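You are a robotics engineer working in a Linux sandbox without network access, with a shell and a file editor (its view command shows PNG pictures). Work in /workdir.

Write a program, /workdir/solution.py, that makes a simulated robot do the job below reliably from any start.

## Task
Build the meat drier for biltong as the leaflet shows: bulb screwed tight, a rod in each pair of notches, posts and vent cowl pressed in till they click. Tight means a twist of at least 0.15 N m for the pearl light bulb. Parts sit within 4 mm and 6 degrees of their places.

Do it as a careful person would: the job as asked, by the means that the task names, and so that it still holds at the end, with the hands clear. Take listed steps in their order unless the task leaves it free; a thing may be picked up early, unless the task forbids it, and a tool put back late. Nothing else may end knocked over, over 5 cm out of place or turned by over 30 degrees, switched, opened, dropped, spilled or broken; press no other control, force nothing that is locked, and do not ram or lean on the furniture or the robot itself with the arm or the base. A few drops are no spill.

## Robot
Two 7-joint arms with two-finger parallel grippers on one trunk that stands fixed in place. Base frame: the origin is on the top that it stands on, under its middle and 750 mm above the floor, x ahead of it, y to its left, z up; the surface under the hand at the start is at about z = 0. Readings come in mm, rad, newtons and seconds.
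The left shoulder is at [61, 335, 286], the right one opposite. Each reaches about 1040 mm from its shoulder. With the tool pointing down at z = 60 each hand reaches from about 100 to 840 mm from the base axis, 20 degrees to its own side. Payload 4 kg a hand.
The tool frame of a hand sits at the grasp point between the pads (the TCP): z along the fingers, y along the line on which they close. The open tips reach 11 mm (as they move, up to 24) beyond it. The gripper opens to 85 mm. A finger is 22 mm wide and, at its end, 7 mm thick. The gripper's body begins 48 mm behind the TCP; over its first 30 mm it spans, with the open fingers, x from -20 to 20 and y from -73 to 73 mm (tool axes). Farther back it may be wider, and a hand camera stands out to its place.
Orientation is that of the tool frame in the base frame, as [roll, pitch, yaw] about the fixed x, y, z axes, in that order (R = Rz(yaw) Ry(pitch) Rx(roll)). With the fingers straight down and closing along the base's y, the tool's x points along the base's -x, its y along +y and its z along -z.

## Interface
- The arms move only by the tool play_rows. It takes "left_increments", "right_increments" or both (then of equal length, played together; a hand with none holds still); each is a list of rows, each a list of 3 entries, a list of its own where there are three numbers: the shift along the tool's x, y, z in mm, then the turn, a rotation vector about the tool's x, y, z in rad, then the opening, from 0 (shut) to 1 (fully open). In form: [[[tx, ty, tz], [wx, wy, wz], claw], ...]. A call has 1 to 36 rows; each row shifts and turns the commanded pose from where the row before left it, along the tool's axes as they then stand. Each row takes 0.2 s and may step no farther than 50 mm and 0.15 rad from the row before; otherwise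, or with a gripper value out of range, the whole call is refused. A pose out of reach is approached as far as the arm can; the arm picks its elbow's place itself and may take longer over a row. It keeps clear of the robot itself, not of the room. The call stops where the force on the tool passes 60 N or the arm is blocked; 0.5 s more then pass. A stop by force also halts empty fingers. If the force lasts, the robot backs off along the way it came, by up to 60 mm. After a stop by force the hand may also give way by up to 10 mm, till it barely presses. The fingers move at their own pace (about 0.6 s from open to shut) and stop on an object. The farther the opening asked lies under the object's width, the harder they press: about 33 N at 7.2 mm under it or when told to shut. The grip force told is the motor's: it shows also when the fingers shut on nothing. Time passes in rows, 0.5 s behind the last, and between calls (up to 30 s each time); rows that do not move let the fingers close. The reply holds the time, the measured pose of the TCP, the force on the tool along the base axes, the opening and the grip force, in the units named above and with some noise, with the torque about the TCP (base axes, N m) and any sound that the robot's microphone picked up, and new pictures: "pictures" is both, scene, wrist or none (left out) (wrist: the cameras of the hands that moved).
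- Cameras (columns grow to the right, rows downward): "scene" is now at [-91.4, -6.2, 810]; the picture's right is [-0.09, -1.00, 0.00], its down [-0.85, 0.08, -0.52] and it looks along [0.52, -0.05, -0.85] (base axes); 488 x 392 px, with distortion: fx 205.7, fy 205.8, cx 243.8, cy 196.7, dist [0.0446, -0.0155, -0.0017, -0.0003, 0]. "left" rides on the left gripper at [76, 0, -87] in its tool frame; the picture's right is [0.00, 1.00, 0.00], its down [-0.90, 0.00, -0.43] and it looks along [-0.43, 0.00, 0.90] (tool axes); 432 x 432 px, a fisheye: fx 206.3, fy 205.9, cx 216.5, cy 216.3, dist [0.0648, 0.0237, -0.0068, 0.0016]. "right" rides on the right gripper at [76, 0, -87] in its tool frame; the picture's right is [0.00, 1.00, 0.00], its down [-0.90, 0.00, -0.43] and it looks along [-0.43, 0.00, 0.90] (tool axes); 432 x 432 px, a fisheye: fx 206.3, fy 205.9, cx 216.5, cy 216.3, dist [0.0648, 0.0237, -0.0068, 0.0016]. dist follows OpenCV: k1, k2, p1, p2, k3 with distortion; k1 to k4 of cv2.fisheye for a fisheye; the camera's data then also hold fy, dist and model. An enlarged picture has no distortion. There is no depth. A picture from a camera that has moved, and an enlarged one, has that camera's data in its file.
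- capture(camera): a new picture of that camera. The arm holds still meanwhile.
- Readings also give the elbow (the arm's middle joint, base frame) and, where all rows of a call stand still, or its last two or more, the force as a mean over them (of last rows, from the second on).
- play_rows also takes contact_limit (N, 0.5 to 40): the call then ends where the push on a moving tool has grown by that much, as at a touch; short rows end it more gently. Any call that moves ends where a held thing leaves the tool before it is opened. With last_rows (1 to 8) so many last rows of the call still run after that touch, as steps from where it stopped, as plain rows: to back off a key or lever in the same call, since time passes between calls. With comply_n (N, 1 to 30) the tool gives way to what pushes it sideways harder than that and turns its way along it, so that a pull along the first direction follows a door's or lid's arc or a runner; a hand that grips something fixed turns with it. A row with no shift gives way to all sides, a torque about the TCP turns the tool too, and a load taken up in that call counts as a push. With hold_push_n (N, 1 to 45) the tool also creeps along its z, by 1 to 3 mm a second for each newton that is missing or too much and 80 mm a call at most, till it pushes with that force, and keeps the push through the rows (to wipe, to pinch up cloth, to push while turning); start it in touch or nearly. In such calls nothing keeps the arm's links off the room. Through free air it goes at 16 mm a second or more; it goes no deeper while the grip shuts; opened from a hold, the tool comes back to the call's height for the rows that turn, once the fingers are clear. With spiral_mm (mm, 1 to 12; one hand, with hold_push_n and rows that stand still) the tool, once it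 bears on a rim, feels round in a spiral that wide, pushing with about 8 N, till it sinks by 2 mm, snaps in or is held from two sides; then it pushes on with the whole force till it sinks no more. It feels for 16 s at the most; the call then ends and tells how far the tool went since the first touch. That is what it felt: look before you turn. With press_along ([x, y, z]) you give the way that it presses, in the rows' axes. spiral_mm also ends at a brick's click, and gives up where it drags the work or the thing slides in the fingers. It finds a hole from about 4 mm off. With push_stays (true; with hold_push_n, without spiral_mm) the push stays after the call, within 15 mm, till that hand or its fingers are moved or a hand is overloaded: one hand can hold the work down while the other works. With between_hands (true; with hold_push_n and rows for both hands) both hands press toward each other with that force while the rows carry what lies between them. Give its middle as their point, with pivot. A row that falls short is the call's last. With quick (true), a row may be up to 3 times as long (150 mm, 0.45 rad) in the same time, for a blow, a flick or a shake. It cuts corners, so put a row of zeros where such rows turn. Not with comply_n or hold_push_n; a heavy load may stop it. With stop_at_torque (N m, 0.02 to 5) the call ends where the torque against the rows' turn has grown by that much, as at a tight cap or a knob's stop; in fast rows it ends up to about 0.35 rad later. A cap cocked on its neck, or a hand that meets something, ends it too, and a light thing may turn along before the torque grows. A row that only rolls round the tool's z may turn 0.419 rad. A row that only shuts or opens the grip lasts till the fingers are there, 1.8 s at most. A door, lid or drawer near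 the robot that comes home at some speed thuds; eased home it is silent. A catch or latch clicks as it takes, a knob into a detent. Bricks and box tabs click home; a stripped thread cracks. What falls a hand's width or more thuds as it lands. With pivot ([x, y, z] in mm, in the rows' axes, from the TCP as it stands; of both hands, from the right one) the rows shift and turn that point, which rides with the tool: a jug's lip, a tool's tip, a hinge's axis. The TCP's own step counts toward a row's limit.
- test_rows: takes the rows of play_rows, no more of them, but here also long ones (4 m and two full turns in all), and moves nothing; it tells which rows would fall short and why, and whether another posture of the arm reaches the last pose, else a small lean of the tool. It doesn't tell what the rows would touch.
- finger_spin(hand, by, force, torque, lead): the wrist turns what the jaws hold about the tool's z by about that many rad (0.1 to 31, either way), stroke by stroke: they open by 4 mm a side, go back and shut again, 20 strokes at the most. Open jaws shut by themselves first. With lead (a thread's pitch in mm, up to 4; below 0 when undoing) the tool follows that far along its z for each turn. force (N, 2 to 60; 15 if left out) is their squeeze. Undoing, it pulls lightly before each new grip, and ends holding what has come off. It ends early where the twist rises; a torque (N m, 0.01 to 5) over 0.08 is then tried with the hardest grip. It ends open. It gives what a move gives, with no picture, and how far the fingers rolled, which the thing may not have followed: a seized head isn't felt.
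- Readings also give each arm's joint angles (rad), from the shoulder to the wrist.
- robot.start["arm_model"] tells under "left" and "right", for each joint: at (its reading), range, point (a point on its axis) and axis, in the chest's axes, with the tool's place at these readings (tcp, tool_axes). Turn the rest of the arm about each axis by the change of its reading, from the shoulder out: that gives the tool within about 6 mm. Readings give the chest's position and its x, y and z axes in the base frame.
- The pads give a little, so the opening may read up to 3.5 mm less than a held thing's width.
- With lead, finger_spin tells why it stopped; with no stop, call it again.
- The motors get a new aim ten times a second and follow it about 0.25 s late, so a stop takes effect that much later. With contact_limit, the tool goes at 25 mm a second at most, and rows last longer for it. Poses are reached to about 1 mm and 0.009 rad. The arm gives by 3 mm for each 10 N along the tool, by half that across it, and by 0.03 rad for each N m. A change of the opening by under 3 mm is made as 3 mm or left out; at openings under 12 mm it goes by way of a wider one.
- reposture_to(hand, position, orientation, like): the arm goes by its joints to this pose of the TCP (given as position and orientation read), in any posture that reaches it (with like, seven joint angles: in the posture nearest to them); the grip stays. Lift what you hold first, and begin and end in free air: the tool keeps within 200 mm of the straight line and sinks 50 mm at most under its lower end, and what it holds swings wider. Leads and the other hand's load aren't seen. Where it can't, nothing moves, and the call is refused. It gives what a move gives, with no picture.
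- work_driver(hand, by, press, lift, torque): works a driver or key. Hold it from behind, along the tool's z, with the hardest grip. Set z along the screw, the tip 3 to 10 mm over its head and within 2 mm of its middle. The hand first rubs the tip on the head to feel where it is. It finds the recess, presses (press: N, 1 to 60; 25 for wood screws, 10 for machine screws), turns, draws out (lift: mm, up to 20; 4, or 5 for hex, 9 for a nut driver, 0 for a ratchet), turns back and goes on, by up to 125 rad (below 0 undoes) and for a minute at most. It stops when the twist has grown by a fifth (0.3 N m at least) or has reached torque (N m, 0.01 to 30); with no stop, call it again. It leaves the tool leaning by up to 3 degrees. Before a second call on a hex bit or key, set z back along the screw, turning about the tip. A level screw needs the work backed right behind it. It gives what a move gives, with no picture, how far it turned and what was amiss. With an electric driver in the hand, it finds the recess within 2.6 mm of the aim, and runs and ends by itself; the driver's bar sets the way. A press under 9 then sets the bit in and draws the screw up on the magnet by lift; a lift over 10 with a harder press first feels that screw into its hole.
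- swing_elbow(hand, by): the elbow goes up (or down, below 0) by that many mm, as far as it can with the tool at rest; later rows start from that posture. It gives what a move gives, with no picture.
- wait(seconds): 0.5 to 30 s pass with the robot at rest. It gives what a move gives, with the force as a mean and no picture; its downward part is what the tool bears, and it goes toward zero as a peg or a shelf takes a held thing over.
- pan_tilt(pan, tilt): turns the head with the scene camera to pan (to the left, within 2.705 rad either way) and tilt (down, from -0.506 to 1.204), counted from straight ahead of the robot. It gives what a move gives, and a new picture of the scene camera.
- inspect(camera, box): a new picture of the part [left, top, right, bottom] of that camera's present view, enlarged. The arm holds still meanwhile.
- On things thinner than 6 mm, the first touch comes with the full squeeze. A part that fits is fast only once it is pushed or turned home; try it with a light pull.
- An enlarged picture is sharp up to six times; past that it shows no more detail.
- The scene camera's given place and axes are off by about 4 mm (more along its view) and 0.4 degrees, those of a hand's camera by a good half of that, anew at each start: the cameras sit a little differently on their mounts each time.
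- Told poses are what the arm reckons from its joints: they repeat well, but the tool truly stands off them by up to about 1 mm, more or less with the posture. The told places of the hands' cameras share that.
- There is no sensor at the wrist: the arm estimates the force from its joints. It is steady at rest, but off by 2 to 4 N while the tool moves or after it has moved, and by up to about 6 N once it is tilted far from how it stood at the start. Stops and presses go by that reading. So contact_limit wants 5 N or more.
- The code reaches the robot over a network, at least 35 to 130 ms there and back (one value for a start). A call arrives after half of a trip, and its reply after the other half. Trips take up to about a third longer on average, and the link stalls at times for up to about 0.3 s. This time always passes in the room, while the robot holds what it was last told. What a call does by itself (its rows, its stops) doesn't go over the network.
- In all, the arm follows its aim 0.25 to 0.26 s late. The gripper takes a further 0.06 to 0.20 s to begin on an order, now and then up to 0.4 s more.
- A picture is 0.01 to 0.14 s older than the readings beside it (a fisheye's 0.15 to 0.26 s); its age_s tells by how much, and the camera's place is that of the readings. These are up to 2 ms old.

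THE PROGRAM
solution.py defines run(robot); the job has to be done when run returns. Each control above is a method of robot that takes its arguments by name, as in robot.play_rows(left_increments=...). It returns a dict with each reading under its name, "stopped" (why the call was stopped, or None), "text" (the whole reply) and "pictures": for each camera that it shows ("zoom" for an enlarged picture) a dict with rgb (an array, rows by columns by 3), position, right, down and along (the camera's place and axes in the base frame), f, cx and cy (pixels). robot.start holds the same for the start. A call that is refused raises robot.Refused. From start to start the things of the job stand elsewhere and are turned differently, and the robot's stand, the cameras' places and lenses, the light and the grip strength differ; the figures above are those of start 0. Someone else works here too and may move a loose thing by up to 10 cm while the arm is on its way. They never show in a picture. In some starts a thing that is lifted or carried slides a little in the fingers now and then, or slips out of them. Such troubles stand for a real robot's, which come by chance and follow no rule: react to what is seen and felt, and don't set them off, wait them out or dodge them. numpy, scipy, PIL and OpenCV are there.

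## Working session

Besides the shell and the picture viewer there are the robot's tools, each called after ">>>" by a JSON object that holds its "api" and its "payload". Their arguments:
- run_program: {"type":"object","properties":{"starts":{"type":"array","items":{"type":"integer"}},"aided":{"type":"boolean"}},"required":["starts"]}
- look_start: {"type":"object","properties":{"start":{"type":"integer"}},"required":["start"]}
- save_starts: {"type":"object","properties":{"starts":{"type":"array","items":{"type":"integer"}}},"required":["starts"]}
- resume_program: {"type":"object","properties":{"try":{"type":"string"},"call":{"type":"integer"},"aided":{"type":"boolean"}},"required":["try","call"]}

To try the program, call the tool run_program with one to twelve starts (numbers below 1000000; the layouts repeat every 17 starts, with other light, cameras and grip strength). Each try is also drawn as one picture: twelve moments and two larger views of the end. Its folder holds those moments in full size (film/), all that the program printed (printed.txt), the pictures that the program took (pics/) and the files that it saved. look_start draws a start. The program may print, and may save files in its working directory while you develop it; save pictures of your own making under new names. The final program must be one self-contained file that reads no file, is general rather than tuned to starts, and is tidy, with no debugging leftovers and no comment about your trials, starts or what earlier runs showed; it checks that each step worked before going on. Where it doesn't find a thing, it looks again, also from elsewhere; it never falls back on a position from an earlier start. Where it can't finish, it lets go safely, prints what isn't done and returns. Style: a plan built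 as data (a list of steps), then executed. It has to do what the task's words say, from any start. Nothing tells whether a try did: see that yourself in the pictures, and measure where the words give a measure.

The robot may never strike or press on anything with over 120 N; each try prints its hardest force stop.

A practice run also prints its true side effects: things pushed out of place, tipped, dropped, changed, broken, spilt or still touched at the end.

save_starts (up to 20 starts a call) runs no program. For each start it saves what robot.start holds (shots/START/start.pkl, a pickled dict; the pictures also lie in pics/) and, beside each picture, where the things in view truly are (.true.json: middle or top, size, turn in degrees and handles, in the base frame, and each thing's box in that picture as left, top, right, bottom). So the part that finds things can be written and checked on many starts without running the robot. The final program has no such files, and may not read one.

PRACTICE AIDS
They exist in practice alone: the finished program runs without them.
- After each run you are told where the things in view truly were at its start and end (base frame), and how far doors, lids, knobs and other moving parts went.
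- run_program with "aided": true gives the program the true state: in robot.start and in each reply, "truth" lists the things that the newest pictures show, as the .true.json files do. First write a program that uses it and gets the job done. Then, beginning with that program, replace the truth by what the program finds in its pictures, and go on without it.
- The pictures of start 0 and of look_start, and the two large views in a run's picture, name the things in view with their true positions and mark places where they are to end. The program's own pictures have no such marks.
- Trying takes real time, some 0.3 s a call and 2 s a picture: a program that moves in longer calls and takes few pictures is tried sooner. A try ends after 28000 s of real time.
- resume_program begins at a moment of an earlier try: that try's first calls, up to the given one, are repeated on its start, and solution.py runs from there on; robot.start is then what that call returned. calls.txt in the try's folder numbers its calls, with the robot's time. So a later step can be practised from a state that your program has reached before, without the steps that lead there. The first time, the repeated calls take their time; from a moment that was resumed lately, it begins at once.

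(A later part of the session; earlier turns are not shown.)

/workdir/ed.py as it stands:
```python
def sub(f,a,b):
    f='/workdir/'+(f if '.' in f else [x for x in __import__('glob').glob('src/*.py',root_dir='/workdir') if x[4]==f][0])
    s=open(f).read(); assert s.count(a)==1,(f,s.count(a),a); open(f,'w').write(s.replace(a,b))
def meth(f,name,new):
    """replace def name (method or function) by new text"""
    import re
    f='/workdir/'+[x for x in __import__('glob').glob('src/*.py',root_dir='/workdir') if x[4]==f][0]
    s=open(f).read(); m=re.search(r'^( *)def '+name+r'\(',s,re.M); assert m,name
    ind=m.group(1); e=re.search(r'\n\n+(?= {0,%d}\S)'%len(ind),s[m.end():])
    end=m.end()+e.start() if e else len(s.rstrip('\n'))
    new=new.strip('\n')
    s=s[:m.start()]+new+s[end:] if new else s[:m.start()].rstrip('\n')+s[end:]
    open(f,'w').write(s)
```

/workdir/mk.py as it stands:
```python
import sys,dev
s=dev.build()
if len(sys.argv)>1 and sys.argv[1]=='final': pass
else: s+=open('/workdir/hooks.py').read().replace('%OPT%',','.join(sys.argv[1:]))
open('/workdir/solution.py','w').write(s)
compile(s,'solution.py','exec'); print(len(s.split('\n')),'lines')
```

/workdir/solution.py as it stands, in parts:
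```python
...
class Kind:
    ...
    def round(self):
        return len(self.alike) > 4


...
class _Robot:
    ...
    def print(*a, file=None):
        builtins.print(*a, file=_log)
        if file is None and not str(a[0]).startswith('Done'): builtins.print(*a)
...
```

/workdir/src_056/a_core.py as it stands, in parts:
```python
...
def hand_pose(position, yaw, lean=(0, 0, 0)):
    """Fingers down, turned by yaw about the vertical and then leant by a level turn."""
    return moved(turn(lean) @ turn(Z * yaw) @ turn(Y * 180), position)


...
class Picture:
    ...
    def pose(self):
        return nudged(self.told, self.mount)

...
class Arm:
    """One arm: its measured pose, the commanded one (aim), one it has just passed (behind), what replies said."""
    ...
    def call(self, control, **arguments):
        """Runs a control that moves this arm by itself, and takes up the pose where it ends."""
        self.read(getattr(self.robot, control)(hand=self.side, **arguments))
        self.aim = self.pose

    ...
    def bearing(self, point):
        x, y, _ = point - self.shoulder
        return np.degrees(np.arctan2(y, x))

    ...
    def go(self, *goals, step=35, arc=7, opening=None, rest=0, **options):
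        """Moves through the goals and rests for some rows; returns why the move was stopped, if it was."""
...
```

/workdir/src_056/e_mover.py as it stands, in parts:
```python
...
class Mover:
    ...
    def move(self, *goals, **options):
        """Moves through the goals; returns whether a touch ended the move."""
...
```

```bash
cd /workdir && for d in runs/05[3-7]_*; do [ -f $d/log.txt ] || continue; echo "$(basename $d) $(grep -B2 -m1 '\. fing' $d/log.txt | grep -o 'insert height.*' | cut -c1-18) $(grep -B3 -m1 '\. fing' $d/log.txt | grep -o "7} \[[^]]*\]\|9} \[[^]]*\]\|20} \[[^]]*\]" | tail -1) $(grep -m1 '\. fing' $d/log.txt | sed -E "s/.*3.6\} //; s/J \[[^]]*\]//; s/the twist at the wrist rose to the torque asked for//" | cut -c1-170)"; done
```

```text
053_start123  20} [ -0.1  64.4 157. ] [  0.   66.  102.1] w63.8 F [0, 1, 0]   fingers rolled: 12.374 strokes: 6
053_start124   
053_start125  20} [  2.1  65.7 157.4] [  0.9  65.8 100.9] w62.7 F [0, 0, 1]   fingers rolled: 12.095 strokes: 7
053_start127  20} [  0.1  64.3 157.4] [  0.4  64.9 100. ] w64.7 F [-1, 0, 0]   fingers rolled: 12.374 strokes: 6
053_start128  20} [  0.8  63.3 157.3] [ -0.8  65.5 102.5] w63.7 F [0, 1, 0]   fingers rolled: 12.095 strokes: 7
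053_start129  20} [ -0.4  64.5 157.5] [ 0.6 65.8 99.4] w63.6 F [0, 1, 0]   fingers rolled: 12.374 strokes: 6
053_start130   [-0.3 65.9 99.5] w64.4 F [0, -1, -1]   fingers rolled: 12.444 strokes: 7
053_start131   [-0.6 65.2 99.7] w64.1 F [1, -1, 1]   fingers rolled: 12.462 strokes: 6
054_start124   [ -0.5  64.4 100.5] w64.0 F [-2, 0, -2]   fingers rolled: 12.462 strokes: 6
055_start125   
056_start132  20} [  0.8  65.1 157.2] [ 0.1 64.6 99.7] w63.6 F [-4, 2, -1]   fingers rolled: 12.374 strokes: 6
056_start133   [ -0.6  64.8 100.5] w63.7 F [1, 1, -2]   fingers rolled: 12.095 strokes: 7
056_start134  20} [  0.4  65.8 157.9] [  0.4  65.4 101.5] w63.6 F [-1, 0, -1]   fingers rolled: 12.462 strokes: 6
056_start135  20} [  0.1  65.9 156.8] [ -1.1  65.5 101.9] w62.4 F [-1, -3, -1]   fingers rolled: 12.479 strokes: 6
056_start136   [ 0.  65.3 98.2] w63.2 F [0, 0, -1]   fingers rolled: 12.462 strokes: 6
056_start137   [ -0.4  66.3 100. ] w63.6 F [0, 1, 1]   fingers rolled: 12.095 strokes: 7
056_start138  20} [ -0.1  65.8 158. ] [-1.1 66.5 99.6] w64.8 F [4, 0, -1]   fingers rolled: 12.095 strokes: 7
056_start139  20} [  0.3  66.5 157.2] [  2.1  65.5 100. ] w64.0 F [2, 1, -3]   fingers rolled: 12.287 strokes: 6
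057_start132 insert height 8.6  7} [  0.1  65.3 106.2] [ 0.4 65.8 99.9] w64.8 F [-2, 1, -2]   fingers rolled: 12.322 strokes: 6
057_start133  20} [  0.9  65.5 157.1] [  0.4  65.3 100.2] w63.7 F [-1, 0, 1]   fingers rolled: 12.095 strokes: 7
057_start135  20} [ -0.1  66.2 158.1] [ -0.2  65.3 102.3] w63.6 F [-1, -2, -2]   fingers rolled: 12.427 strokes: 7
057_start136 insert height 9.1  7} [  0.2  64.3 108.5] [  3.9  68.7 106.3] w63.2 F [-1, 1, 0]   fingers rolled: 12.078 strokes: 6
057_start140   [ -0.1  65.7 101.3] w64.0 F [1, -2, 0]   fingers rolled: 12.357 strokes: 6
057_start141   [  0.6  65.9 100.8] w64.0 F [2, 1, 1]   fingers rolled: 12.444 strokes: 7
057_start142   [ -0.6  66.9 100.1] w63.2 F [1, 0, 0]   fingers rolled: 12.095 strokes: 7
057_start144   [ 0.7 65.2 99.7] w64.8 F [1, 1, 0]   fingers rolled: 12.374 strokes: 6
```

```bash
cd /workdir && grep -B3 -A3 -m1 '\. fing' runs/057_start136/log.txt | cut -c1-330; echo; grep -B3 -A3 -m1 '\. fing' runs/057_start132/log.txt | cut -c1-330; echo; for d in runs/05[3-7]_*; do [ -f $d/log.txt ] || continue; echo "$(basename $d) $(grep -B8 -m1 '\. fing' $d/log.txt | grep -o "J \[[^]]*\]" | tail -2 | tr '\n' ' ')"; done; grep -n "^8[456] " runs/057_start136/calls.txt | cut -c1-400
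```

```text
  85  144.8    . play 9 {'contact_limit': 7} [  0.2  64.3 108.5] w43.2 F [-2, 0, 0] J [0.5, 0.5, 0.0, 1.9, 0.0, 0.8, -0.5] stopped in row 8 (right hand): TOUCH; the commanded pose now lies on the row's line, as fa
  85  144.8   < insert height 9.1 (1s)
  86  205.3    MOVED drier base [ 0.4 65.6 40. ] -> [ 3.3 69.9 40. ]
  86  205.3    . fing 0 {'by': 20, 'force': 15, 'torque': 0.25, 'lead': 3.6} [  3.9  68.7 106.3] w63.2 F [-1, 1, 0] J [1.0, 0.6, 0.7, 1.9, -0.5, 0.8, -2.1] the twist at the wrist rose to the torque asked for fingers rolled: 12.078 strokes: 6
  86  205.3   < screw True height 6.9 (0s)
  86  205.3   > release 
  87  206.5    . play 1  [  3.9  68.7 106.3] w60.0 F [-1, 1, 0] J [1.0, 0.6, 0.7, 1.9, -0.5, 0.8, -2.1] 

  85  145.9     . play 2 {'contact_limit': 20} [  0.4  64.9 121.5] w44.4 F [0, 2, 0] J [0.3, 0.5, -0.2, 1.8, 0.2, 0.8, 0.2] 
  86  148.0    . play 8 {'contact_limit': 7} [  0.1  65.3 106.2] w44.4 F [-1, 2, 2] J [0.3, 0.5, -0.2, 1.9, 0.2, 0.8, 0.2] stopped in row 8 (right hand): TOUCH; the commanded pose now lies on the row's line, as fa
  86  148.0   < insert height 8.6 (1s)
  87  210.3    . fing 0 {'by': 20, 'force': 15, 'torque': 0.25, 'lead': 3.6} [ 0.4 65.8 99.9] w64.8 F [-2, 1, -2] J [0.8, 0.6, 0.5, 1.9, -0.4, 0.8, -1.4] the twist at the wrist rose to the torque asked for fingers rolled: 12.322 strokes: 6
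  87  210.3   < screw True height 2.3 (0s)
  87  210.3   > release 
  88  211.2    . play 1  [ 0.4 65.8 99.8] w60.0 F [-2, 1, -2] J [0.8, 0.6, 0.5, 1.9, -0.4, 0.8, -1.4] 

053_start123 J [0.1, 0.6, -0.6, 1.9, 0.5, 0.8, 1.2] J [0.6, 0.5, 0.1, 1.9, -0.0, 0.7, -0.4] 
053_start124 
053_start125 J [0.4, 0.5, -0.1, 1.9, 0.1, 0.7, -1.3] J [0.7, 0.5, 0.3, 1.9, -0.2, 0.7, -1.1] 
053_start127 J [0.1, 0.6, -0.5, 1.9, 0.4, 0.8, 1.2] J [0.5, 0.5, 0.1, 1.9, -0.0, 0.7, -0.4] 
053_start128 J [0.4, 0.5, -0.1, 1.9, 0.1, 0.8, -1.3] J [0.7, 0.6, 0.3, 1.9, -0.2, 0.8, -1.0] 
053_start129 J [0.3, 0.6, -0.3, 1.9, 0.2, 0.8, 2.2] J [0.4, 0.5, -0.0, 1.9, 0.0, 0.7, 0.3] 
053_start130 J [0.4, 0.5, -0.0, 1.9, 0.0, 0.7, -1.0] J [0.7, 0.6, 0.3, 1.9, -0.2, 0.7, -0.8] 
053_start131 J [-0.0, 0.7, -0.8, 1.8, 0.6, 0.9, 0.8] J [0.5, 0.5, 0.1, 1.9, -0.1, 0.7, -0.6] 
054_start124 J [0.2, 0.6, -0.4, 1.9, 0.4, 0.8, 1.0] J [0.6, 0.6, 0.2, 1.9, -0.1, 0.8, -0.6] 
055_start125 
056_start132 J [0.2, 0.6, -0.4, 1.9, 0.3, 0.8, 1.3] J [0.6, 0.5, 0.1, 1.9, -0.1, 0.7, -0.4] 
056_start133 J [0.4, 0.5, -0.0, 1.9, 0.0, 0.7, -1.3] J [0.6, 0.5, 0.2, 1.9, -0.2, 0.7, -1.1] 
056_start134 J [0.1, 0.6, -0.5, 1.9, 0.4, 0.8, 1.0] J [0.5, 0.5, 0.1, 1.9, -0.1, 0.7, -0.6] 
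056_start135 J [-0.1, 0.7, -0.9, 1.8, 0.7, 0.9, 0.7] J [0.6, 0.5, 0.1, 1.9, -0.1, 0.7, -0.6] 
056_start136 J [0.2, 0.6, -0.4, 1.9, 0.3, 0.8, 1.1] J [0.5, 0.5, 0.1, 1.9, -0.1, 0.7, -0.6] 
056_start137 J [0.4, 0.5, -0.0, 1.9, 0.0, 0.8, -1.3] J [0.7, 0.6, 0.3, 1.9, -0.3, 0.8, -1.0] 
056_start138 J [0.6, 0.5, 0.2, 1.9, -0.1, 0.8, -1.1] J [0.7, 0.6, 0.3, 1.9, -0.2, 0.8, -0.9] 
056_start139 J [-0.1, 0.7, -0.8, 1.9, 0.6, 0.8, 0.5] J [0.6, 0.5, 0.2, 1.9, -0.1, 0.7, -0.8] 
057_start132 J [0.3, 0.5, -0.2, 1.9, 0.2, 0.8, 0.2] J [0.8, 0.6, 0.5, 1.9, -0.4, 0.8, -1.4] 
057_start133 J [0.6, 0.5, 0.2, 1.9, -0.1, 0.7, -1.1] J [0.6, 0.5, 0.2, 1.9, -0.2, 0.7, -1.1] 
057_start135 J [0.8, 0.5, 0.4, 1.9, -0.3, 0.8, -0.7] J [0.6, 0.5, 0.2, 1.9, -0.2, 0.8, -0.8] 
057_start136 J [0.5, 0.5, 0.0, 1.9, 0.0, 0.8, -0.5] J [1.0, 0.6, 0.7, 1.9, -0.5, 0.8, -2.1] 
057_start140 J [0.1, 0.6, -0.6, 1.9, 0.4, 0.8, 1.2] J [0.5, 0.5, 0.0, 1.9, -0.0, 0.7, -0.4] 
057_start141 J [0.9, 0.6, 0.6, 1.9, -0.5, 0.8, -0.5] J [0.7, 0.6, 0.3, 1.9, -0.2, 0.8, -0.7] 
057_start142 J [0.4, 0.5, -0.0, 1.9, 0.0, 0.7, -1.3] J [0.6, 0.5, 0.3, 1.9, -0.2, 0.7, -1.0] 
057_start144 J [0.1, 0.6, -0.5, 1.9, 0.4, 0.8, 1.2] J [0.5, 0.5, 0.1, 1.9, -0.0, 0.7, -0.4] 
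84:84 142.7 s play_rows
85:85 144.8 s play_rows
86:86 205.3 s finger_spin
```

```bash
cd /workdir && cat src/a_core.py > solution.py && cat >> solution.py <<'EOF'

def run(robot):
    np.set_printoptions(precision=1, suppress=True)
    arm = Arm(robot, 'right'); arm.opening = 37
    def show(tag): print(tag, arm.pose[:3, 3], np.round(arm.reply['right_joint angles'], 1), arm.width, [(t['name'], t['centre']) for t in robot.capture(camera='scene').get('truth', []) if t['name'] in ('drier base', 'pearl light bulb')])
    show('start')
    arm.go(opening=60, rest=1)
    p = arm.aim[:3, 3]
    arm.go(hand_pose(p, arm.bearing(p) - 100), rest=2)
    show('turned')
    arm.call('finger_spin', by=20, force=15, torque=.25, lead=3.6)
    show('spun'); print(arm.reply['text'])
EOF
grep -n "def hand_pose" src/*.py
```

```text
src/a_core.py:88:def hand_pose(position, yaw, lean=(0, 0, 0)):
```

>>> {"api": "resume_program", "payload": {"try": "057_start136", "call": 85, "aided": true}}

```text
start 136: the program ran to its end; ended at 209 s after 6 calls; force stops 0; side effects: none; picture: runs/058_start136/film.png
truly, at the start (base frame, mm): bulb guard middle [598.0, -371.0, 59.0], turned 135.0 degrees; end panel middle [285.0, 19.0, 111.0], turned 135.0 degrees; clear side pane middle [203.0, 101.0, 111.0], turned 135.0 degrees; end panel middle [246.0, 58.0, 111.0], turned 135.0 degrees; clear side pane middle [161.0, 143.0, 111.0], turned 135.0 degrees; hanging rod middle [527.0, -52.0, 28.0], turned 135.0 degrees; hanging rod middle [557.0, -23.0, 28.0], turned 135.0 degrees; hanging rod middle [587.0, 7.0, 28.0], turned 135.0 degrees; drier lid middle [775.0, -280.0, 29.0], turned 153.0 degrees; pearl light bulb middle [527.0, -315.0, 47.0], turned 135.0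 degrees; corner post middle [410.0, 156.0, 121.0], turned 135.0 degrees; corner post middle [371.0, 195.0, 121.0], turned 135.0 degrees; corner post middle [331.0, 235.0, 121.0], turned 135.0 degrees; corner post middle [291.0, 274.0, 121.0], turned 135.0 degrees; vent cowl middle [699.0, -482.0, 28.0], turned 77.0 degrees; drier base middle [438.0, -141.0, 40.0], turned 135.0 degrees
truly, at the end (base frame, mm): bulb guard middle [598.0, -371.0, 59.0], turned 135.0 degrees; end panel middle [285.0, 19.0, 111.0], turned 135.0 degrees; clear side pane middle [203.0, 101.0, 111.0], turned 135.0 degrees; end panel middle [246.0, 58.0, 111.0], turned 135.0 degrees; clear side pane middle [161.0, 143.0, 111.0], turned 135.0 degrees; hanging rod middle [527.0, -52.0, 28.0], turned 135.0 degrees; hanging rod middle [557.0, -23.0, 28.0], turned 135.0 degrees; hanging rod middle [587.0, 7.0, 28.0], turned 135.0 degrees; drier lid middle [775.0, -280.0, 29.0], turned 153.0 degrees; pearl light bulb middle [438.0, -141.0, 83.0], turned 137.0 degrees; corner post middle [410.0, 156.0, 121.0], turned 135.0 degrees; corner post middle [371.0, 195.0, 121.0], turned 135.0 degrees; corner post middle [331.0, 235.0, 121.0], turned 135.0 degrees; corner post middle [291.0, 274.0, 121.0], turned 135.0 degrees; vent cowl middle [699.0, -482.0, 28.0], turned 77.0 degrees; drier base middle [438.0, -141.0, 40.0], turned 135.0 degrees
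start [ 439.  -140.5  108.2] [ 0.5  0.5  0.   1.9  0.   0.8 -0.5] 43.2 [('pearl light bulb', [438.0, -141.0, 90.0]), ('drier base', [438.0, -141.0, 40.0])]
turned [ 438.3 -140.2  108.2] [ 0.1  0.6 -0.5  1.9  0.4  0.8  1. ] 60.0 [('pearl light bulb', [438.0, -141.0, 90.0]), ('drier base', [438.0, -141.0, 40.0])]
spun [ 437.9 -140.8  102.7] [ 0.6  0.5  0.2  1.9 -0.2  0.7 -0.5] 63.2 [('pearl light bulb', [438.0, -141.0, 83.0]), ('drier base', [438.0, -141.0, 40.0])]
t: 208.6
left_position: [329.9, 520.0, 390.1]
left_orientation: [-3.14, 0.004, 2.796]
left_wrist_force: [-2.7, 1.9, -0.7]
left_mean force: [-2.7, 1.93, -0.76]
left_moment: [-0.14, -0.29, 0.17]
left_grip_width: 85.1
left_grip_force: 0.0
left_joint angles: [1.583, -0.853, 0.988, 1.578, 0.759, 1.99, 3.06]
left_elbow: [71.9, 643.1, 567.0]
right_position: [437.9, -140.8, 102.7]
right_orientation: [-3.133, 0.012, -0.196]
right_wrist_force: [-1.0, -0.9, -0.8]
right_mean force: [-1.09, -0.77, -0.74]
right_moment: [0.1, -0.16, -0.03]
right_grip_width: 63.2
right_grip_force: 0.0
right_joint angles: [0.572, 0.538, 0.175, 1.883, -0.155, 0.738, -0.504]
right_elbow: [245.1, -217.1, 646.9]
chest position: [-0.0, 0.0, 285.6]
chest axes: [[1.0, 0.0, 0.0], [0.0, 1.0, 0.0], [0.0, 0.0, 1.0]]
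head pan, tilt: [0.003, 1.087]
fingers rolled: 12.2
strokes: 6
stopped: the twist at the wrist rose to the torque asked for
```

```bash
cd /workdir && cat > /tmp/e.py <<'EOF'
from ed import *
meth('g', 'screw', '''
    def screw(self, step):
        """Winds the wrist back with open fingers, so that it has room, and turns the part till it is tight."""
        part, self.held, place = self.held, None, self.arm.aim[:3, 3]
        self.move(opening=part.kind.gap, rest=1)
        self.move(hand_pose(place, self.arm.bearing(place) - 100), rest=2)
        for _ in range(3):
            self.arm.call('finger_spin', by=20, force=15, torque=.25, lead=3.6)
            if self.arm.reply['stopped'] or 'torque asked for' in self.arm.reply['text']:
                break
        self.held, part.pose = part, self.arm.pose @ self.grip
        return 'torque asked for' in self.arm.reply['text']
''')
EOF
PYTHONPATH=. python3 /tmp/e.py && python3 mk.py
```

```text
2053 lines
```

>>> {"api": "run_program", "payload": {"starts": [145,146,147,148,149,150,151,152,153,154,155,156], "aided": true}}

```text
start 145: the program ran to its end; ended at 1381 s after 827 calls; force stops 0; side effects: none; picture: runs/059_start145/film.png
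truly, at the start (base frame, mm): bulb guard middle [598.0, -371.0, 59.0], turned 135.0 degrees; end panel middle [285.0, 19.0, 111.0], turned 135.0 degrees; clear side pane middle [203.0, 101.0, 111.0], turned 135.0 degrees; end panel middle [246.0, 58.0, 111.0], turned 135.0 degrees; clear side pane middle [161.0, 143.0, 111.0], turned 135.0 degrees; hanging rod middle [527.0, -52.0, 28.0], turned 135.0 degrees; hanging rod middle [557.0, -22.0, 28.0], turned 135.0 degrees; hanging rod middle [587.0, 7.0, 28.0], turned 135.0 degrees; drier lid middle [778.0, -281.0, 29.0], turned 32.0 degrees; pearl light bulb middle [578.0, -262.0, 31.0], turned 31.0 degrees; corner post middle [410.0, 156.0, 121.0], turned 135.0 degrees; corner post middle [370.0, 195.0, 121.0], turned 135.0 degrees; corner post middle [331.0, 235.0, 121.0], turned 135.0 degrees; corner post middle [291.0, 274.0, 121.0], turned 135.0 degrees; vent cowl middle [668.0, -442.0, 28.0], turned 135.0 degrees; meat drier leaflet middle [443.0, -448.0, 133.0], turned 134.0 degrees
truly, at the end (base frame, mm): bulb guard middle [439.0, -141.0, 87.0], turned 134.0 degrees; end panel middle [376.0, -76.0, 139.0], turned 134.0 degrees; clear side pane middle [396.0, -183.0, 139.0], turned -136.0 degrees; end panel middle [502.0, -206.0, 139.0], turned 134.0 degrees; clear side pane middle [483.0, -100.0, 139.0], turned -136.0 degrees; hanging rod middle [462.0, -119.0, 218.0], turned 134.0 degrees; hanging rod middle [440.0, -140.0, 218.0], turned 134.0 degrees; hanging rod middle [416.0, -164.0, 218.0], turned 134.0 degrees; drier lid middle [438.0, -141.0, 248.0], turned -46.0 degrees; pearl light bulb middle [439.0, -141.0, 83.0], turned -46.0 degrees; corner post middle [544.0, -164.0, 131.0], turned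 134.0 degrees; corner post middle [458.0, -248.0, 131.0], turned 134.0 degrees; corner post middle [419.0, -35.0, 131.0], turned 134.0 degrees; corner post middle [333.0, -118.0, 131.0], turned 134.0 degrees; vent cowl middle [438.0, -141.0, 270.0], turned 136.0 degrees; drier base middle [439.0, -141.0, 40.0], turned 134.0 degrees
real 1925s cpu 245s calls 827 pics 418 mem 293

start 146: the program ran to its end; ended at 1441 s after 912 calls; force stops 0; side effects: none; picture: runs/059_start146/film.png
truly, at the start (base frame, mm): bulb guard middle [569.0, -293.0, 59.0], turned -34.0 degrees; end panel middle [285.0, 19.0, 111.0], turned 135.0 degrees; clear side pane middle [203.0, 101.0, 111.0], turned 135.0 degrees; end panel middle [246.0, 58.0, 111.0], turned 135.0 degrees; clear side pane middle [161.0, 143.0, 111.0], turned 135.0 degrees; hanging rod middle [527.0, -52.0, 28.0], turned 135.0 degrees; hanging rod middle [557.0, -22.0, 28.0], turned 135.0 degrees; hanging rod middle [587.0, 7.0, 28.0], turned 135.0 degrees; drier lid middle [732.0, -272.0, 29.0], turned 135.0 degrees; pearl light bulb middle [732.0, -487.0, 24.0], turned 83.0 degrees; corner post middle [410.0, 156.0, 121.0], turned 135.0 degrees; corner post middle [370.0, 195.0, 121.0], turned 135.0 degrees; corner post middle [331.0, 235.0, 121.0], turned 135.0 degrees; corner post middle [291.0, 274.0, 121.0], turned 135.0 degrees; vent cowl middle [636.0, -372.0, 28.0], turned -19.0 degrees; meat drier leaflet middle [454.0, -465.0, 133.0], turned 131.0 degrees
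truly, at the end (base frame, mm): bulb guard middle [438.0, -141.0, 87.0], turned -37.0 degrees; end panel middle [501.0, -205.0, 139.0], turned 135.0 degrees; clear side pane middle [481.0, -100.0, 139.0], turned -136.0 degrees; end panel middle [374.0, -77.0, 139.0], turned 134.0 degrees; clear side pane middle [396.0, -182.0, 139.0], turned -135.0 degrees; hanging rod middle [416.0, -164.0, 218.0], turned 135.0 degrees; hanging rod middle [436.0, -141.0, 218.0], turned 135.0 degrees; hanging rod middle [460.0, -120.0, 218.0], turned 135.0 degrees; drier lid middle [438.0, -142.0, 248.0], turned 134.0 degrees; pearl light bulb middle [438.0, -141.0, 83.0], turned -76.0 degrees; corner post middle [332.0, -119.0, 131.0], turned 135.0 degrees; corner post middle [418.0, -35.0, 131.0], turned 135.0 degrees; corner post middle [459.0, -247.0, 131.0], turned 134.0 degrees; corner post middle [544.0, -163.0, 131.0], turned 135.0 degrees; vent cowl middle [438.0, -142.0, 270.0], turned -13.0 degrees; meat drier leaflet middle [454.0, -465.0, 133.0], turned 131.0 degrees
lay rod 1 in its notches: the rod slipped out of the fingers
real 1911s cpu 266s calls 912 pics 458 mem 292

start 147: the program ran to its end; ended at 1346 s after 843 calls; force stops 0; side effects: none; picture: runs/059_start147/film.png
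truly, at the start (base frame, mm): bulb guard middle [637.0, -183.0, 59.0], turned 49.0 degrees; end panel middle [285.0, 19.0, 111.0], turned 135.0 degrees; clear side pane middle [203.0, 101.0, 111.0], turned 135.0 degrees; end panel middle [246.0, 58.0, 111.0], turned 135.0 degrees; clear side pane middle [161.0, 143.0, 111.0], turned 135.0 degrees; hanging rod middle [527.0, -52.0, 28.0], turned 135.0 degrees; hanging rod middle [557.0, -22.0, 28.0], turned 135.0 degrees; hanging rod middle [587.0, 7.0, 28.0], turned 135.0 degrees; drier lid middle [784.0, -295.0, 29.0], turned -32.0 degrees; pearl light bulb middle [547.0, -277.0, 31.0], turned 18.0 degrees; corner post middle [410.0, 156.0, 121.0], turned 135.0 degrees; corner post middle [370.0, 195.0, 121.0], turned 135.0 degrees; corner post middle [331.0, 235.0, 121.0], turned 135.0 degrees; corner post middle [291.0, 274.0, 121.0], turned 135.0 degrees; vent cowl middle [679.0, -465.0, 28.0], turned -158.0 degrees; drier base middle [438.0, -141.0, 40.0], turned 135.0 degrees
truly, at the end (base frame, mm): bulb guard middle [438.0, -141.0, 87.0], turned 51.0 degrees; end panel middle [501.0, -206.0, 139.0], turned 134.0 degrees; clear side pane middle [482.0, -99.0, 139.0], turned -136.0 degrees; end panel middle [375.0, -77.0, 139.0], turned 134.0 degrees; clear side pane middle [395.0, -182.0, 139.0], turned -136.0 degrees; hanging rod middle [415.0, -164.0, 218.0], turned 134.0 degrees; hanging rod middle [437.0, -142.0, 218.0], turned 134.0 degrees; hanging rod middle [460.0, -120.0, 218.0], turned 134.0 degrees; drier lid middle [438.0, -141.0, 248.0], turned -46.0 degrees; pearl light bulb middle [438.0, -141.0, 83.0], turned -39.0 degrees; corner post middle [332.0, -119.0, 131.0], turned 134.0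 degrees; corner post middle [418.0, -35.0, 131.0], turned 135.0 degrees; corner post middle [458.0, -247.0, 131.0], turned 134.0 degrees; corner post middle [544.0, -163.0, 131.0], turned 134.0 degrees; vent cowl middle [438.0, -141.0, 270.0], turned -162.0 degrees; drier base middle [438.0, -141.0, 40.0], turned 134.0 degrees
real 1851s cpu 257s calls 843 pics 429 mem 293

start 148: the program ran to its end; ended at 1372 s after 832 calls; force stops 0; side effects: none; picture: runs/059_start148/film.png
truly, at the start (base frame, mm): bulb guard middle [598.0, -371.0, 59.0], turned 135.0 degrees; end panel middle [285.0, 19.0, 111.0], turned 135.0 degrees; clear side pane middle [203.0, 101.0, 111.0], turned 135.0 degrees; end panel middle [246.0, 58.0, 111.0], turned 135.0 degrees; clear side pane middle [161.0, 143.0, 111.0], turned 135.0 degrees; hanging rod middle [527.0, -52.0, 28.0], turned 135.0 degrees; hanging rod middle [557.0, -22.0, 28.0], turned 135.0 degrees; hanging rod middle [587.0, 7.0, 28.0], turned 135.0 degrees; drier lid middle [708.0, -261.0, 29.0], turned -59.0 degrees; pearl light bulb middle [298.0, -224.0, 19.0], turned 126.0 degrees; corner post middle [410.0, 156.0, 121.0], turned 135.0 degrees; corner post middle [370.0, 195.0, 121.0], turned 135.0 degrees; corner post middle [331.0, 235.0, 121.0], turned 135.0 degrees; corner post middle [291.0, 274.0, 121.0], turned 135.0 degrees; vent cowl middle [668.0, -442.0, 28.0], turned 135.0 degrees; meat drier leaflet middle [469.0, -476.0, 133.0], turned 137.0 degrees
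truly, at the end (base frame, mm): bulb guard middle [438.0, -142.0, 87.0], turned 134.0 degrees; end panel middle [376.0, -75.0, 139.0], turned 134.0 degrees; clear side pane middle [394.0, -181.0, 139.0], turned -137.0 degrees; end panel middle [500.0, -206.0, 139.0], turned 133.0 degrees; clear side pane middle [481.0, -100.0, 139.0], turned -136.0 degrees; hanging rod middle [462.0, -119.0, 218.0], turned 134.0 degrees; hanging rod middle [439.0, -140.0, 218.0], turned 134.0 degrees; hanging rod middle [415.0, -163.0, 218.0], turned 134.0 degrees; drier lid middle [438.0, -141.0, 248.0], turned -47.0 degrees; pearl light bulb middle [438.0, -141.0, 83.0], turned -90.0 degrees; corner post middle [544.0, -165.0, 131.0], turned 133.0 degrees; corner post middle [456.0, -248.0, 131.0], turned 134.0 degrees; corner post middle [420.0, -35.0, 131.0], turned 133.0 degrees; corner post middle [333.0, -117.0, 131.0], turned 134.0 degrees; vent cowl middle [438.0, -141.0, 270.0], turned 129.0 degrees; drier base middle [438.0, -141.0, 40.0], turned 133.0 degrees
real 1831s cpu 239s calls 831 pics 422 mem 292

start 149: the program ran to its end; ended at 1372 s after 844 calls; force stops 0; side effects: none; picture: runs/059_start149/film.png
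truly, at the start (base frame, mm): bulb guard middle [613.0, -406.0, 59.0], turned 142.0 degrees; end panel middle [285.0, 19.0, 111.0], turned 135.0 degrees; clear side pane middle [203.0, 101.0, 111.0], turned 135.0 degrees; end panel middle [246.0, 58.0, 111.0], turned 135.0 degrees; clear side pane middle [161.0, 143.0, 111.0], turned 135.0 degrees; hanging rod middle [527.0, -52.0, 28.0], turned 135.0 degrees; hanging rod middle [557.0, -22.0, 28.0], turned 135.0 degrees; hanging rod middle [587.0, 7.0, 28.0], turned 135.0 degrees; drier lid middle [704.0, -259.0, 29.0], turned -28.0 degrees; pearl light bulb middle [527.0, -314.0, 47.0], turned 135.0 degrees; corner post middle [410.0, 156.0, 121.0], turned 135.0 degrees; corner post middle [370.0, 195.0, 121.0], turned 135.0 degrees; corner post middle [331.0, 235.0, 121.0], turned 135.0 degrees; corner post middle [291.0, 274.0, 121.0], turned 135.0 degrees; vent cowl middle [767.0, -463.0, 16.0], turned -57.0 degrees; meat drier leaflet middle [430.0, -464.0, 133.0], turned 127.0 degrees
truly, at the end (base frame, mm): bulb guard middle [438.0, -141.0, 87.0], turned 139.0 degrees; end panel middle [376.0, -76.0, 139.0], turned 135.0 degrees; clear side pane middle [395.0, -183.0, 139.0], turned -136.0 degrees; end panel middle [502.0, -204.0, 139.0], turned 134.0 degrees; clear side pane middle [481.0, -99.0, 139.0], turned -135.0 degrees; hanging rod middle [461.0, -118.0, 218.0], turned 135.0 degrees; hanging rod middle [440.0, -140.0, 218.0], turned 134.0 degrees; hanging rod middle [417.0, -162.0, 218.0], turned 135.0 degrees; drier lid middle [439.0, -141.0, 248.0], turned -45.0 degrees; pearl light bulb middle [438.0, -141.0, 83.0], turned 138.0 degrees; corner post middle [544.0, -163.0, 131.0], turned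 135.0 degrees; corner post middle [459.0, -247.0, 131.0], turned 135.0 degrees; corner post middle [418.0, -34.0, 131.0], turned 135.0 degrees; corner post middle [332.0, -119.0, 131.0], turned 135.0 degrees; vent cowl middle [439.0, -141.0, 270.0], turned -57.0 degrees; drier base middle [438.0, -141.0, 40.0], turned 135.0 degrees
real 1859s cpu 245s calls 844 pics 426 mem 293

start 150: the program ran to its end; ended at 1395 s after 861 calls; force stops 0; side effects: none; picture: runs/059_start150/film.png
truly, at the start (base frame, mm): bulb guard middle [617.0, -364.0, 59.0], turned -180.0 degrees; end panel middle [285.0, 19.0, 111.0], turned 135.0 degrees; clear side pane middle [203.0, 101.0, 111.0], turned 135.0 degrees; end panel middle [246.0, 58.0, 111.0], turned 135.0 degrees; clear side pane middle [161.0, 143.0, 111.0], turned 135.0 degrees; hanging rod middle [527.0, -52.0, 28.0], turned 135.0 degrees; hanging rod middle [557.0, -22.0, 28.0], turned 135.0 degrees; hanging rod middle [587.0, 7.0, 28.0], turned 135.0 degrees; drier lid middle [787.0, -261.0, 29.0], turned -139.0 degrees; pearl light bulb middle [568.0, -251.0, 31.0], turned 37.0 degrees; corner post middle [410.0, 156.0, 121.0], turned 135.0 degrees; corner post middle [370.0, 195.0, 121.0], turned 135.0 degrees; corner post middle [331.0, 235.0, 121.0], turned 135.0 degrees; corner post middle [291.0, 274.0, 121.0], turned 135.0 degrees; vent cowl middle [714.0, -476.0, 28.0], turned 114.0 degrees; meat drier leaflet middle [425.0, -458.0, 133.0], turned 138.0 degrees
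truly, at the end (base frame, mm): bulb guard middle [438.0, -142.0, 87.0], turned 176.0 degrees; end panel middle [378.0, -73.0, 139.0], turned 132.0 degrees; clear side pane middle [393.0, -180.0, 139.0], turned -138.0 degrees; end panel middle [499.0, -207.0, 139.0], turned 132.0 degrees; clear side pane middle [482.0, -102.0, 139.0], turned -138.0 degrees; hanging rod middle [462.0, -118.0, 218.0], turned 132.0 degrees; hanging rod middle [439.0, -140.0, 218.0], turned 132.0 degrees; hanging rod middle [415.0, -161.0, 218.0], turned 132.0 degrees; drier lid middle [437.0, -140.0, 248.0], turned 132.0 degrees; pearl light bulb middle [438.0, -141.0, 83.0], turned -105.0 degrees; corner post middle [542.0, -167.0, 131.0], turned 132.0 degrees; corner post middle [453.0, -248.0, 131.0], turned 132.0 degrees; corner post middle [422.0, -34.0, 131.0], turned 132.0 degrees; corner post middle [333.0, -114.0, 131.0], turned 132.0 degrees; vent cowl middle [437.0, -140.0, 270.0], turned 122.0 degrees; drier base middle [438.0, -141.0, 40.0], turned 132.0 degrees
press in the vent cowl: the cowl does not show where it was
real 1949s cpu 262s calls 861 pics 441 mem 292

start 151: the program ran to its end; ended at 1445 s after 897 calls; force stops 0; side effects: none; picture: runs/059_start151/film.png
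truly, at the start (base frame, mm): bulb guard middle [587.0, -359.0, 59.0], turned 55.0 degrees; end panel middle [285.0, 19.0, 111.0], turned 135.0 degrees; clear side pane middle [203.0, 101.0, 111.0], turned 135.0 degrees; end panel middle [246.0, 58.0, 111.0], turned 135.0 degrees; clear side pane middle [161.0, 143.0, 111.0], turned 135.0 degrees; hanging rod middle [527.0, -52.0, 28.0], turned 135.0 degrees; hanging rod middle [557.0, -22.0, 28.0], turned 135.0 degrees; hanging rod middle [587.0, 7.0, 28.0], turned 135.0 degrees; drier lid middle [757.0, -226.0, 29.0], turned -36.0 degrees; pearl light bulb middle [654.0, -438.0, 31.0], turned -154.0 degrees; corner post middle [410.0, 156.0, 121.0], turned 135.0 degrees; corner post middle [370.0, 195.0, 121.0], turned 135.0 degrees; corner post middle [331.0, 235.0, 121.0], turned 135.0 degrees; corner post middle [291.0, 274.0, 121.0], turned 135.0 degrees; vent cowl middle [752.0, -473.0, 22.0], turned 139.0 degrees; meat drier leaflet middle [418.0, -460.0, 133.0], turned 131.0 degrees
truly, at the end (base frame, mm): bulb guard middle [438.0, -140.0, 87.0], turned 52.0 degrees; end panel middle [377.0, -74.0, 139.0], turned 132.0 degrees; clear side pane middle [393.0, -180.0, 139.0], turned -138.0 degrees; end panel middle [499.0, -207.0, 139.0], turned 132.0 degrees; clear side pane middle [483.0, -100.0, 139.0], turned -138.0 degrees; hanging rod middle [462.0, -119.0, 218.0], turned 132.0 degrees; hanging rod middle [439.0, -140.0, 218.0], turned 132.0 degrees; hanging rod middle [415.0, -163.0, 218.0], turned 132.0 degrees; drier lid middle [438.0, -140.0, 248.0], turned -48.0 degrees; pearl light bulb middle [438.0, -140.0, 83.0], turned -104.0 degrees; corner post middle [543.0, -167.0, 131.0], turned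 132.0 degrees; corner post middle [454.0, -247.0, 131.0], turned 132.0 degrees; corner post middle [422.0, -34.0, 131.0], turned 132.0 degrees; corner post middle [333.0, -114.0, 131.0], turned 132.0 degrees; vent cowl middle [438.0, -140.0, 270.0], turned 63.0 degrees; drier base middle [438.0, -140.0, 40.0], turned 132.0 degrees
real 1969s cpu 262s calls 897 pics 451 mem 292

start 152: the program ran to its end; ended at 1370 s after 850 calls; force stops 0; side effects: none; picture: runs/059_start152/film.png
truly, at the start (base frame, mm): bulb guard middle [634.0, -362.0, 59.0], turned 68.0 degrees; end panel middle [285.0, 19.0, 111.0], turned 135.0 degrees; clear side pane middle [203.0, 101.0, 111.0], turned 135.0 degrees; end panel middle [246.0, 58.0, 111.0], turned 135.0 degrees; clear side pane middle [161.0, 143.0, 111.0], turned 135.0 degrees; hanging rod middle [527.0, -52.0, 28.0], turned 135.0 degrees; hanging rod middle [557.0, -22.0, 28.0], turned 135.0 degrees; hanging rod middle [587.0, 7.0, 28.0], turned 135.0 degrees; drier lid middle [732.0, -272.0, 29.0], turned 135.0 degrees; pearl light bulb middle [529.0, -257.0, 31.0], turned 97.0 degrees; corner post middle [410.0, 156.0, 121.0], turned 135.0 degrees; corner post middle [370.0, 195.0, 121.0], turned 135.0 degrees; corner post middle [331.0, 235.0, 121.0], turned 135.0 degrees; corner post middle [291.0, 274.0, 121.0], turned 135.0 degrees; vent cowl middle [694.0, -467.0, 28.0], turned 151.0 degrees; meat drier leaflet middle [467.0, -480.0, 133.0], turned 136.0 degrees
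truly, at the end (base frame, mm): bulb guard middle [439.0, -142.0, 87.0], turned 70.0 degrees; end panel middle [377.0, -75.0, 139.0], turned 134.0 degrees; clear side pane middle [396.0, -182.0, 139.0], turned -136.0 degrees; end panel middle [501.0, -205.0, 139.0], turned 134.0 degrees; clear side pane middle [482.0, -98.0, 139.0], turned -136.0 degrees; hanging rod middle [464.0, -118.0, 218.0], turned 134.0 degrees; hanging rod middle [441.0, -140.0, 218.0], turned 134.0 degrees; hanging rod middle [416.0, -162.0, 218.0], turned 134.0 degrees; drier lid middle [439.0, -140.0, 248.0], turned 134.0 degrees; pearl light bulb middle [439.0, -141.0, 83.0], turned 96.0 degrees; corner post middle [544.0, -164.0, 131.0], turned 133.0 degrees; corner post middle [458.0, -247.0, 131.0], turned 133.0 degrees; corner post middle [420.0, -34.0, 131.0], turned 134.0 degrees; corner post middle [333.0, -117.0, 131.0], turned 134.0 degrees; vent cowl middle [439.0, -140.0, 270.0], turned 151.0 degrees; drier base middle [439.0, -141.0, 40.0], turned 134.0 degrees
real 1869s cpu 238s calls 850 pics 434 mem 291

start 153: the program ran to its end; ended at 423 s after 202 calls; force stops 0; side effects: none; picture: runs/059_start153/film.png
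truly, at the start (base frame, mm): bulb guard middle [598.0, -371.0, 59.0], turned 135.0 degrees; end panel middle [285.0, 19.0, 111.0], turned 135.0 degrees; clear side pane middle [203.0, 101.0, 111.0], turned 135.0 degrees; end panel middle [246.0, 58.0, 111.0], turned 135.0 degrees; clear side pane middle [161.0, 143.0, 111.0], turned 135.0 degrees; hanging rod middle [527.0, -52.0, 28.0], turned 135.0 degrees; hanging rod middle [557.0, -22.0, 28.0], turned 135.0 degrees; hanging rod middle [587.0, 7.0, 28.0], turned 135.0 degrees; drier lid middle [775.0, -280.0, 29.0], turned 153.0 degrees; pearl light bulb middle [527.0, -314.0, 47.0], turned 135.0 degrees; corner post middle [410.0, 156.0, 121.0], turned 135.0 degrees; corner post middle [370.0, 195.0, 121.0], turned 135.0 degrees; corner post middle [331.0, 235.0, 121.0], turned 135.0 degrees; corner post middle [291.0, 274.0, 121.0], turned 135.0 degrees; vent cowl middle [699.0, -482.0, 28.0], turned 77.0 degrees; meat drier leaflet middle [421.0, -469.0, 133.0], turned 127.0 degrees
truly, at the end (base frame, mm): bulb guard middle [438.0, -140.0, 87.0], turned 133.0 degrees; end panel middle [285.0, 19.0, 111.0], turned 135.0 degrees; clear side pane middle [203.0, 101.0, 111.0], turned 135.0 degrees; end panel middle [246.0, 58.0, 111.0], turned 135.0 degrees; clear side pane middle [161.0, 143.0, 111.0], turned 135.0 degrees; hanging rod middle [527.0, -52.0, 28.0], turned 135.0 degrees; hanging rod middle [557.0, -22.0, 28.0], turned 135.0 degrees; hanging rod middle [587.0, 7.0, 28.0], turned 135.0 degrees; drier lid middle [775.0, -280.0, 29.0], turned 153.0 degrees; pearl light bulb middle [439.0, -141.0, 83.0], turned 134.0 degrees; corner post middle [410.0, 156.0, 121.0], turned 135.0 degrees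; corner post middle [370.0, 195.0, 121.0], turned 135.0 degrees; corner post middle [331.0, 235.0, 121.0], turned 135.0 degrees; corner post middle [291.0, 274.0, 121.0], turned 135.0 degrees; vent cowl middle [699.0, -482.0, 28.0], turned 77.0 degrees; drier base middle [439.0, -141.0, 40.0], turned 134.0 degrees
press in post 1: the hand has no room at the post
press in post 1: the hand has no room at the post
press in post 1: the hand has no room at the post
press in post 1: the hand has no room at the post
press in post 1: the hand has no room at the post
press in post 1: the hand has no room at the post
press in post 1: the hand has no room at the post
press in post 1: the hand has no room at the post
press in post 1: the hand has no room at the post
Stopped, because the post could not be built in. Not done: press in post 1; press in post 2; press in post 3; press in post 4; slide in end panel 1; slide in end panel 2; slide in clear pane 1; slide in clear pane 2; lay rod 1 in its notches; lay rod 2 in its notches; lay rod 3 in its notches; set the lid on the posts; press in the vent cowl
real 753s cpu 123s calls 202 pics 101 mem 293

start 154: the program ran to its end; ended at 1132 s after 866 calls; force stops 0; side effects: none; picture: runs/059_start154/film.png
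truly, at the start (base frame, mm): bulb guard middle [598.0, -371.0, 59.0], turned 135.0 degrees; end panel middle [285.0, 19.0, 111.0], turned 135.0 degrees; clear side pane middle [203.0, 101.0, 111.0], turned 135.0 degrees; end panel middle [246.0, 58.0, 111.0], turned 135.0 degrees; clear side pane middle [161.0, 143.0, 111.0], turned 135.0 degrees; hanging rod middle [527.0, -52.0, 28.0], turned 135.0 degrees; hanging rod middle [557.0, -22.0, 28.0], turned 135.0 degrees; hanging rod middle [587.0, 7.0, 28.0], turned 135.0 degrees; drier lid middle [752.0, -273.0, 29.0], turned -47.0 degrees; pearl light bulb middle [582.0, -287.0, 31.0], turned 22.0 degrees; corner post middle [410.0, 156.0, 121.0], turned 135.0 degrees; corner post middle [370.0, 195.0, 121.0], turned 135.0 degrees; corner post middle [331.0, 235.0, 121.0], turned 135.0 degrees; corner post middle [291.0, 274.0, 121.0], turned 135.0 degrees; vent cowl middle [668.0, -442.0, 28.0], turned 135.0 degrees; drier board middle [484.0, -95.0, 18.0], turned 135.0 degrees
truly, at the end (base frame, mm): bulb guard middle [503.0, -229.0, 87.0], turned 101.0 degrees; end panel middle [285.0, 19.0, 111.0], turned 135.0 degrees; clear side pane middle [203.0, 101.0, 111.0], turned 135.0 degrees; end panel middle [246.0, 58.0, 111.0], turned 135.0 degrees; clear side pane middle [161.0, 143.0, 111.0], turned 135.0 degrees; hanging rod middle [527.0, -52.0, 28.0], turned 135.0 degrees; hanging rod middle [557.0, -22.0, 28.0], turned 135.0 degrees; hanging rod middle [587.0, 7.0, 28.0], turned 135.0 degrees; drier lid middle [753.0, -273.0, 29.0], turned -47.0 degrees; pearl light bulb middle [439.0, -142.0, 83.0], turned -60.0 degrees; corner post middle [410.0, 156.0, 121.0], turned 135.0 degrees; corner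 post middle [370.0, 195.0, 121.0], turned 135.0 degrees; corner post middle [331.0, 235.0, 121.0], turned 135.0 degrees; corner post middle [291.0, 274.0, 121.0], turned 135.0 degrees; vent cowl middle [668.0, -442.0, 28.0], turned 135.0 degrees; drier base middle [439.0, -142.0, 40.0], turned 135.0 degrees
screw in the bulb: the hand has no room at the bulb
set the guard over the bulb: the guard slipped out of the fingers
set the guard over the bulb: the guard hangs by the finger tips
set the guard over the bulb: the guard slipped out of the fingers
set the guard over the bulb: the guard does not go in
set the guard over the bulb: the guard does not go in
set the guard over the bulb: the guard does not go in
set the guard over the bulb: the guard does not go in
set the guard over the bulb: the guard does not go in
set the guard over the bulb: the guard does not go in
Stopped, because the guard could not be built in. Not done: set the guard over the bulb; press in post 1; press in post 2; press in post 3; press in post 4; slide in end panel 1; slide in end panel 2; slide in clear pane 1; slide in clear pane 2; lay rod 1 in its notches; lay rod 2 in its notches; lay rod 3 in its notches; set the lid on the posts; press in the vent cowl
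real 1727s cpu 266s calls 866 pics 422 mem 293

start 155: the program ran to its end; ended at 1331 s after 833 calls; force stops 0; side effects: none; picture: runs/059_start155/film.png
truly, at the start (base frame, mm): bulb guard middle [598.0, -371.0, 59.0], turned 135.0 degrees; end panel middle [285.0, 19.0, 111.0], turned 135.0 degrees; clear side pane middle [203.0, 101.0, 111.0], turned 135.0 degrees; end panel middle [246.0, 58.0, 111.0], turned 135.0 degrees; clear side pane middle [161.0, 143.0, 111.0], turned 135.0 degrees; hanging rod middle [527.0, -52.0, 28.0], turned 135.0 degrees; hanging rod middle [557.0, -22.0, 28.0], turned 135.0 degrees; hanging rod middle [587.0, 7.0, 28.0], turned 135.0 degrees; drier lid middle [741.0, -201.0, 29.0], turned 122.0 degrees; pearl light bulb middle [541.0, -279.0, 32.0], turned -64.0 degrees; corner post middle [410.0, 156.0, 121.0], turned 135.0 degrees; corner post middle [370.0, 195.0, 121.0], turned 135.0 degrees; corner post middle [331.0, 235.0, 121.0], turned 135.0 degrees; corner post middle [291.0, 274.0, 121.0], turned 135.0 degrees; vent cowl middle [687.0, -403.0, 28.0], turned -109.0 degrees; meat drier leaflet middle [457.0, -479.0, 133.0], turned 132.0 degrees
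truly, at the end (base frame, mm): bulb guard middle [438.0, -141.0, 87.0], turned 128.0 degrees; end panel middle [375.0, -77.0, 139.0], turned 135.0 degrees; clear side pane middle [397.0, -184.0, 139.0], turned 45.0 degrees; end panel middle [503.0, -204.0, 139.0], turned 135.0 degrees; clear side pane middle [481.0, -98.0, 139.0], turned 45.0 degrees; hanging rod middle [462.0, -117.0, 218.0], turned 135.0 degrees; hanging rod middle [440.0, -140.0, 218.0], turned 135.0 degrees; hanging rod middle [417.0, -163.0, 218.0], turned 135.0 degrees; drier lid middle [438.0, -141.0, 248.0], turned 135.0 degrees; pearl light bulb middle [439.0, -141.0, 83.0], turned -46.0 degrees; corner post middle [545.0, -162.0, 131.0], turned 135.0 degrees; corner post middle [460.0, -247.0, 131.0], turned 135.0 degrees; corner post middle [417.0, -35.0, 131.0], turned 135.0 degrees; corner post middle [333.0, -120.0, 131.0], turned 135.0 degrees; vent cowl middle [438.0, -141.0, 270.0], turned -109.0 degrees; drier base middle [439.0, -141.0, 40.0], turned 135.0 degrees
set the lid on the posts: the lid slipped out of the fingers
real 1779s cpu 234s calls 833 pics 421 mem 292

start 156: the program ran to its end; ended at 1456 s after 869 calls; force stops 0; side effects: none; picture: runs/059_start156/film.png
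truly, at the start (base frame, mm): bulb guard middle [659.0, -379.0, 59.0], turned -135.0 degrees; end panel middle [285.0, 19.0, 111.0], turned 135.0 degrees; clear side pane middle [203.0, 101.0, 111.0], turned 135.0 degrees; end panel middle [246.0, 58.0, 111.0], turned 135.0 degrees; clear side pane middle [161.0, 143.0, 111.0], turned 135.0 degrees; hanging rod middle [527.0, -52.0, 28.0], turned 135.0 degrees; hanging rod middle [557.0, -22.0, 28.0], turned 135.0 degrees; hanging rod middle [587.0, 7.0, 28.0], turned 135.0 degrees; drier lid middle [780.0, -245.0, 29.0], turned -57.0 degrees; pearl light bulb middle [305.0, -260.0, 19.0], turned -146.0 degrees; corner post middle [410.0, 156.0, 121.0], turned 135.0 degrees; corner post middle [370.0, 195.0, 121.0], turned 135.0 degrees; corner post middle [331.0, 235.0, 121.0], turned 135.0 degrees; corner post middle [291.0, 274.0, 121.0], turned 135.0 degrees; vent cowl middle [698.0, -464.0, 28.0], turned 55.0 degrees; meat drier leaflet middle [471.0, -463.0, 133.0], turned 135.0 degrees
truly, at the end (base frame, mm): bulb guard middle [439.0, -141.0, 87.0], turned -137.0 degrees; end panel middle [502.0, -205.0, 139.0], turned 135.0 degrees; clear side pane middle [481.0, -100.0, 139.0], turned -135.0 degrees; end panel middle [375.0, -77.0, 139.0], turned 135.0 degrees; clear side pane middle [396.0, -183.0, 139.0], turned -135.0 degrees; hanging rod middle [416.0, -164.0, 218.0], turned 135.0 degrees; hanging rod middle [438.0, -142.0, 218.0], turned 135.0 degrees; hanging rod middle [461.0, -120.0, 218.0], turned 135.0 degrees; drier lid middle [438.0, -140.0, 248.0], turned -45.0 degrees; pearl light bulb middle [439.0, -141.0, 83.0], turned -106.0 degrees; corner post middle [333.0, -119.0, 131.0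], turned 135.0 degrees; corner post middle [418.0, -35.0, 131.0], turned 135.0 degrees; corner post middle [460.0, -247.0, 131.0], turned 135.0 degrees; corner post middle [545.0, -162.0, 131.0], turned 135.0 degrees; vent cowl middle [438.0, -140.0, 270.0], turned 56.0 degrees; drier base middle [439.0, -141.0, 40.0], turned 135.0 degrees
real 1937s cpu 256s calls 869 pics 441 mem 292
```

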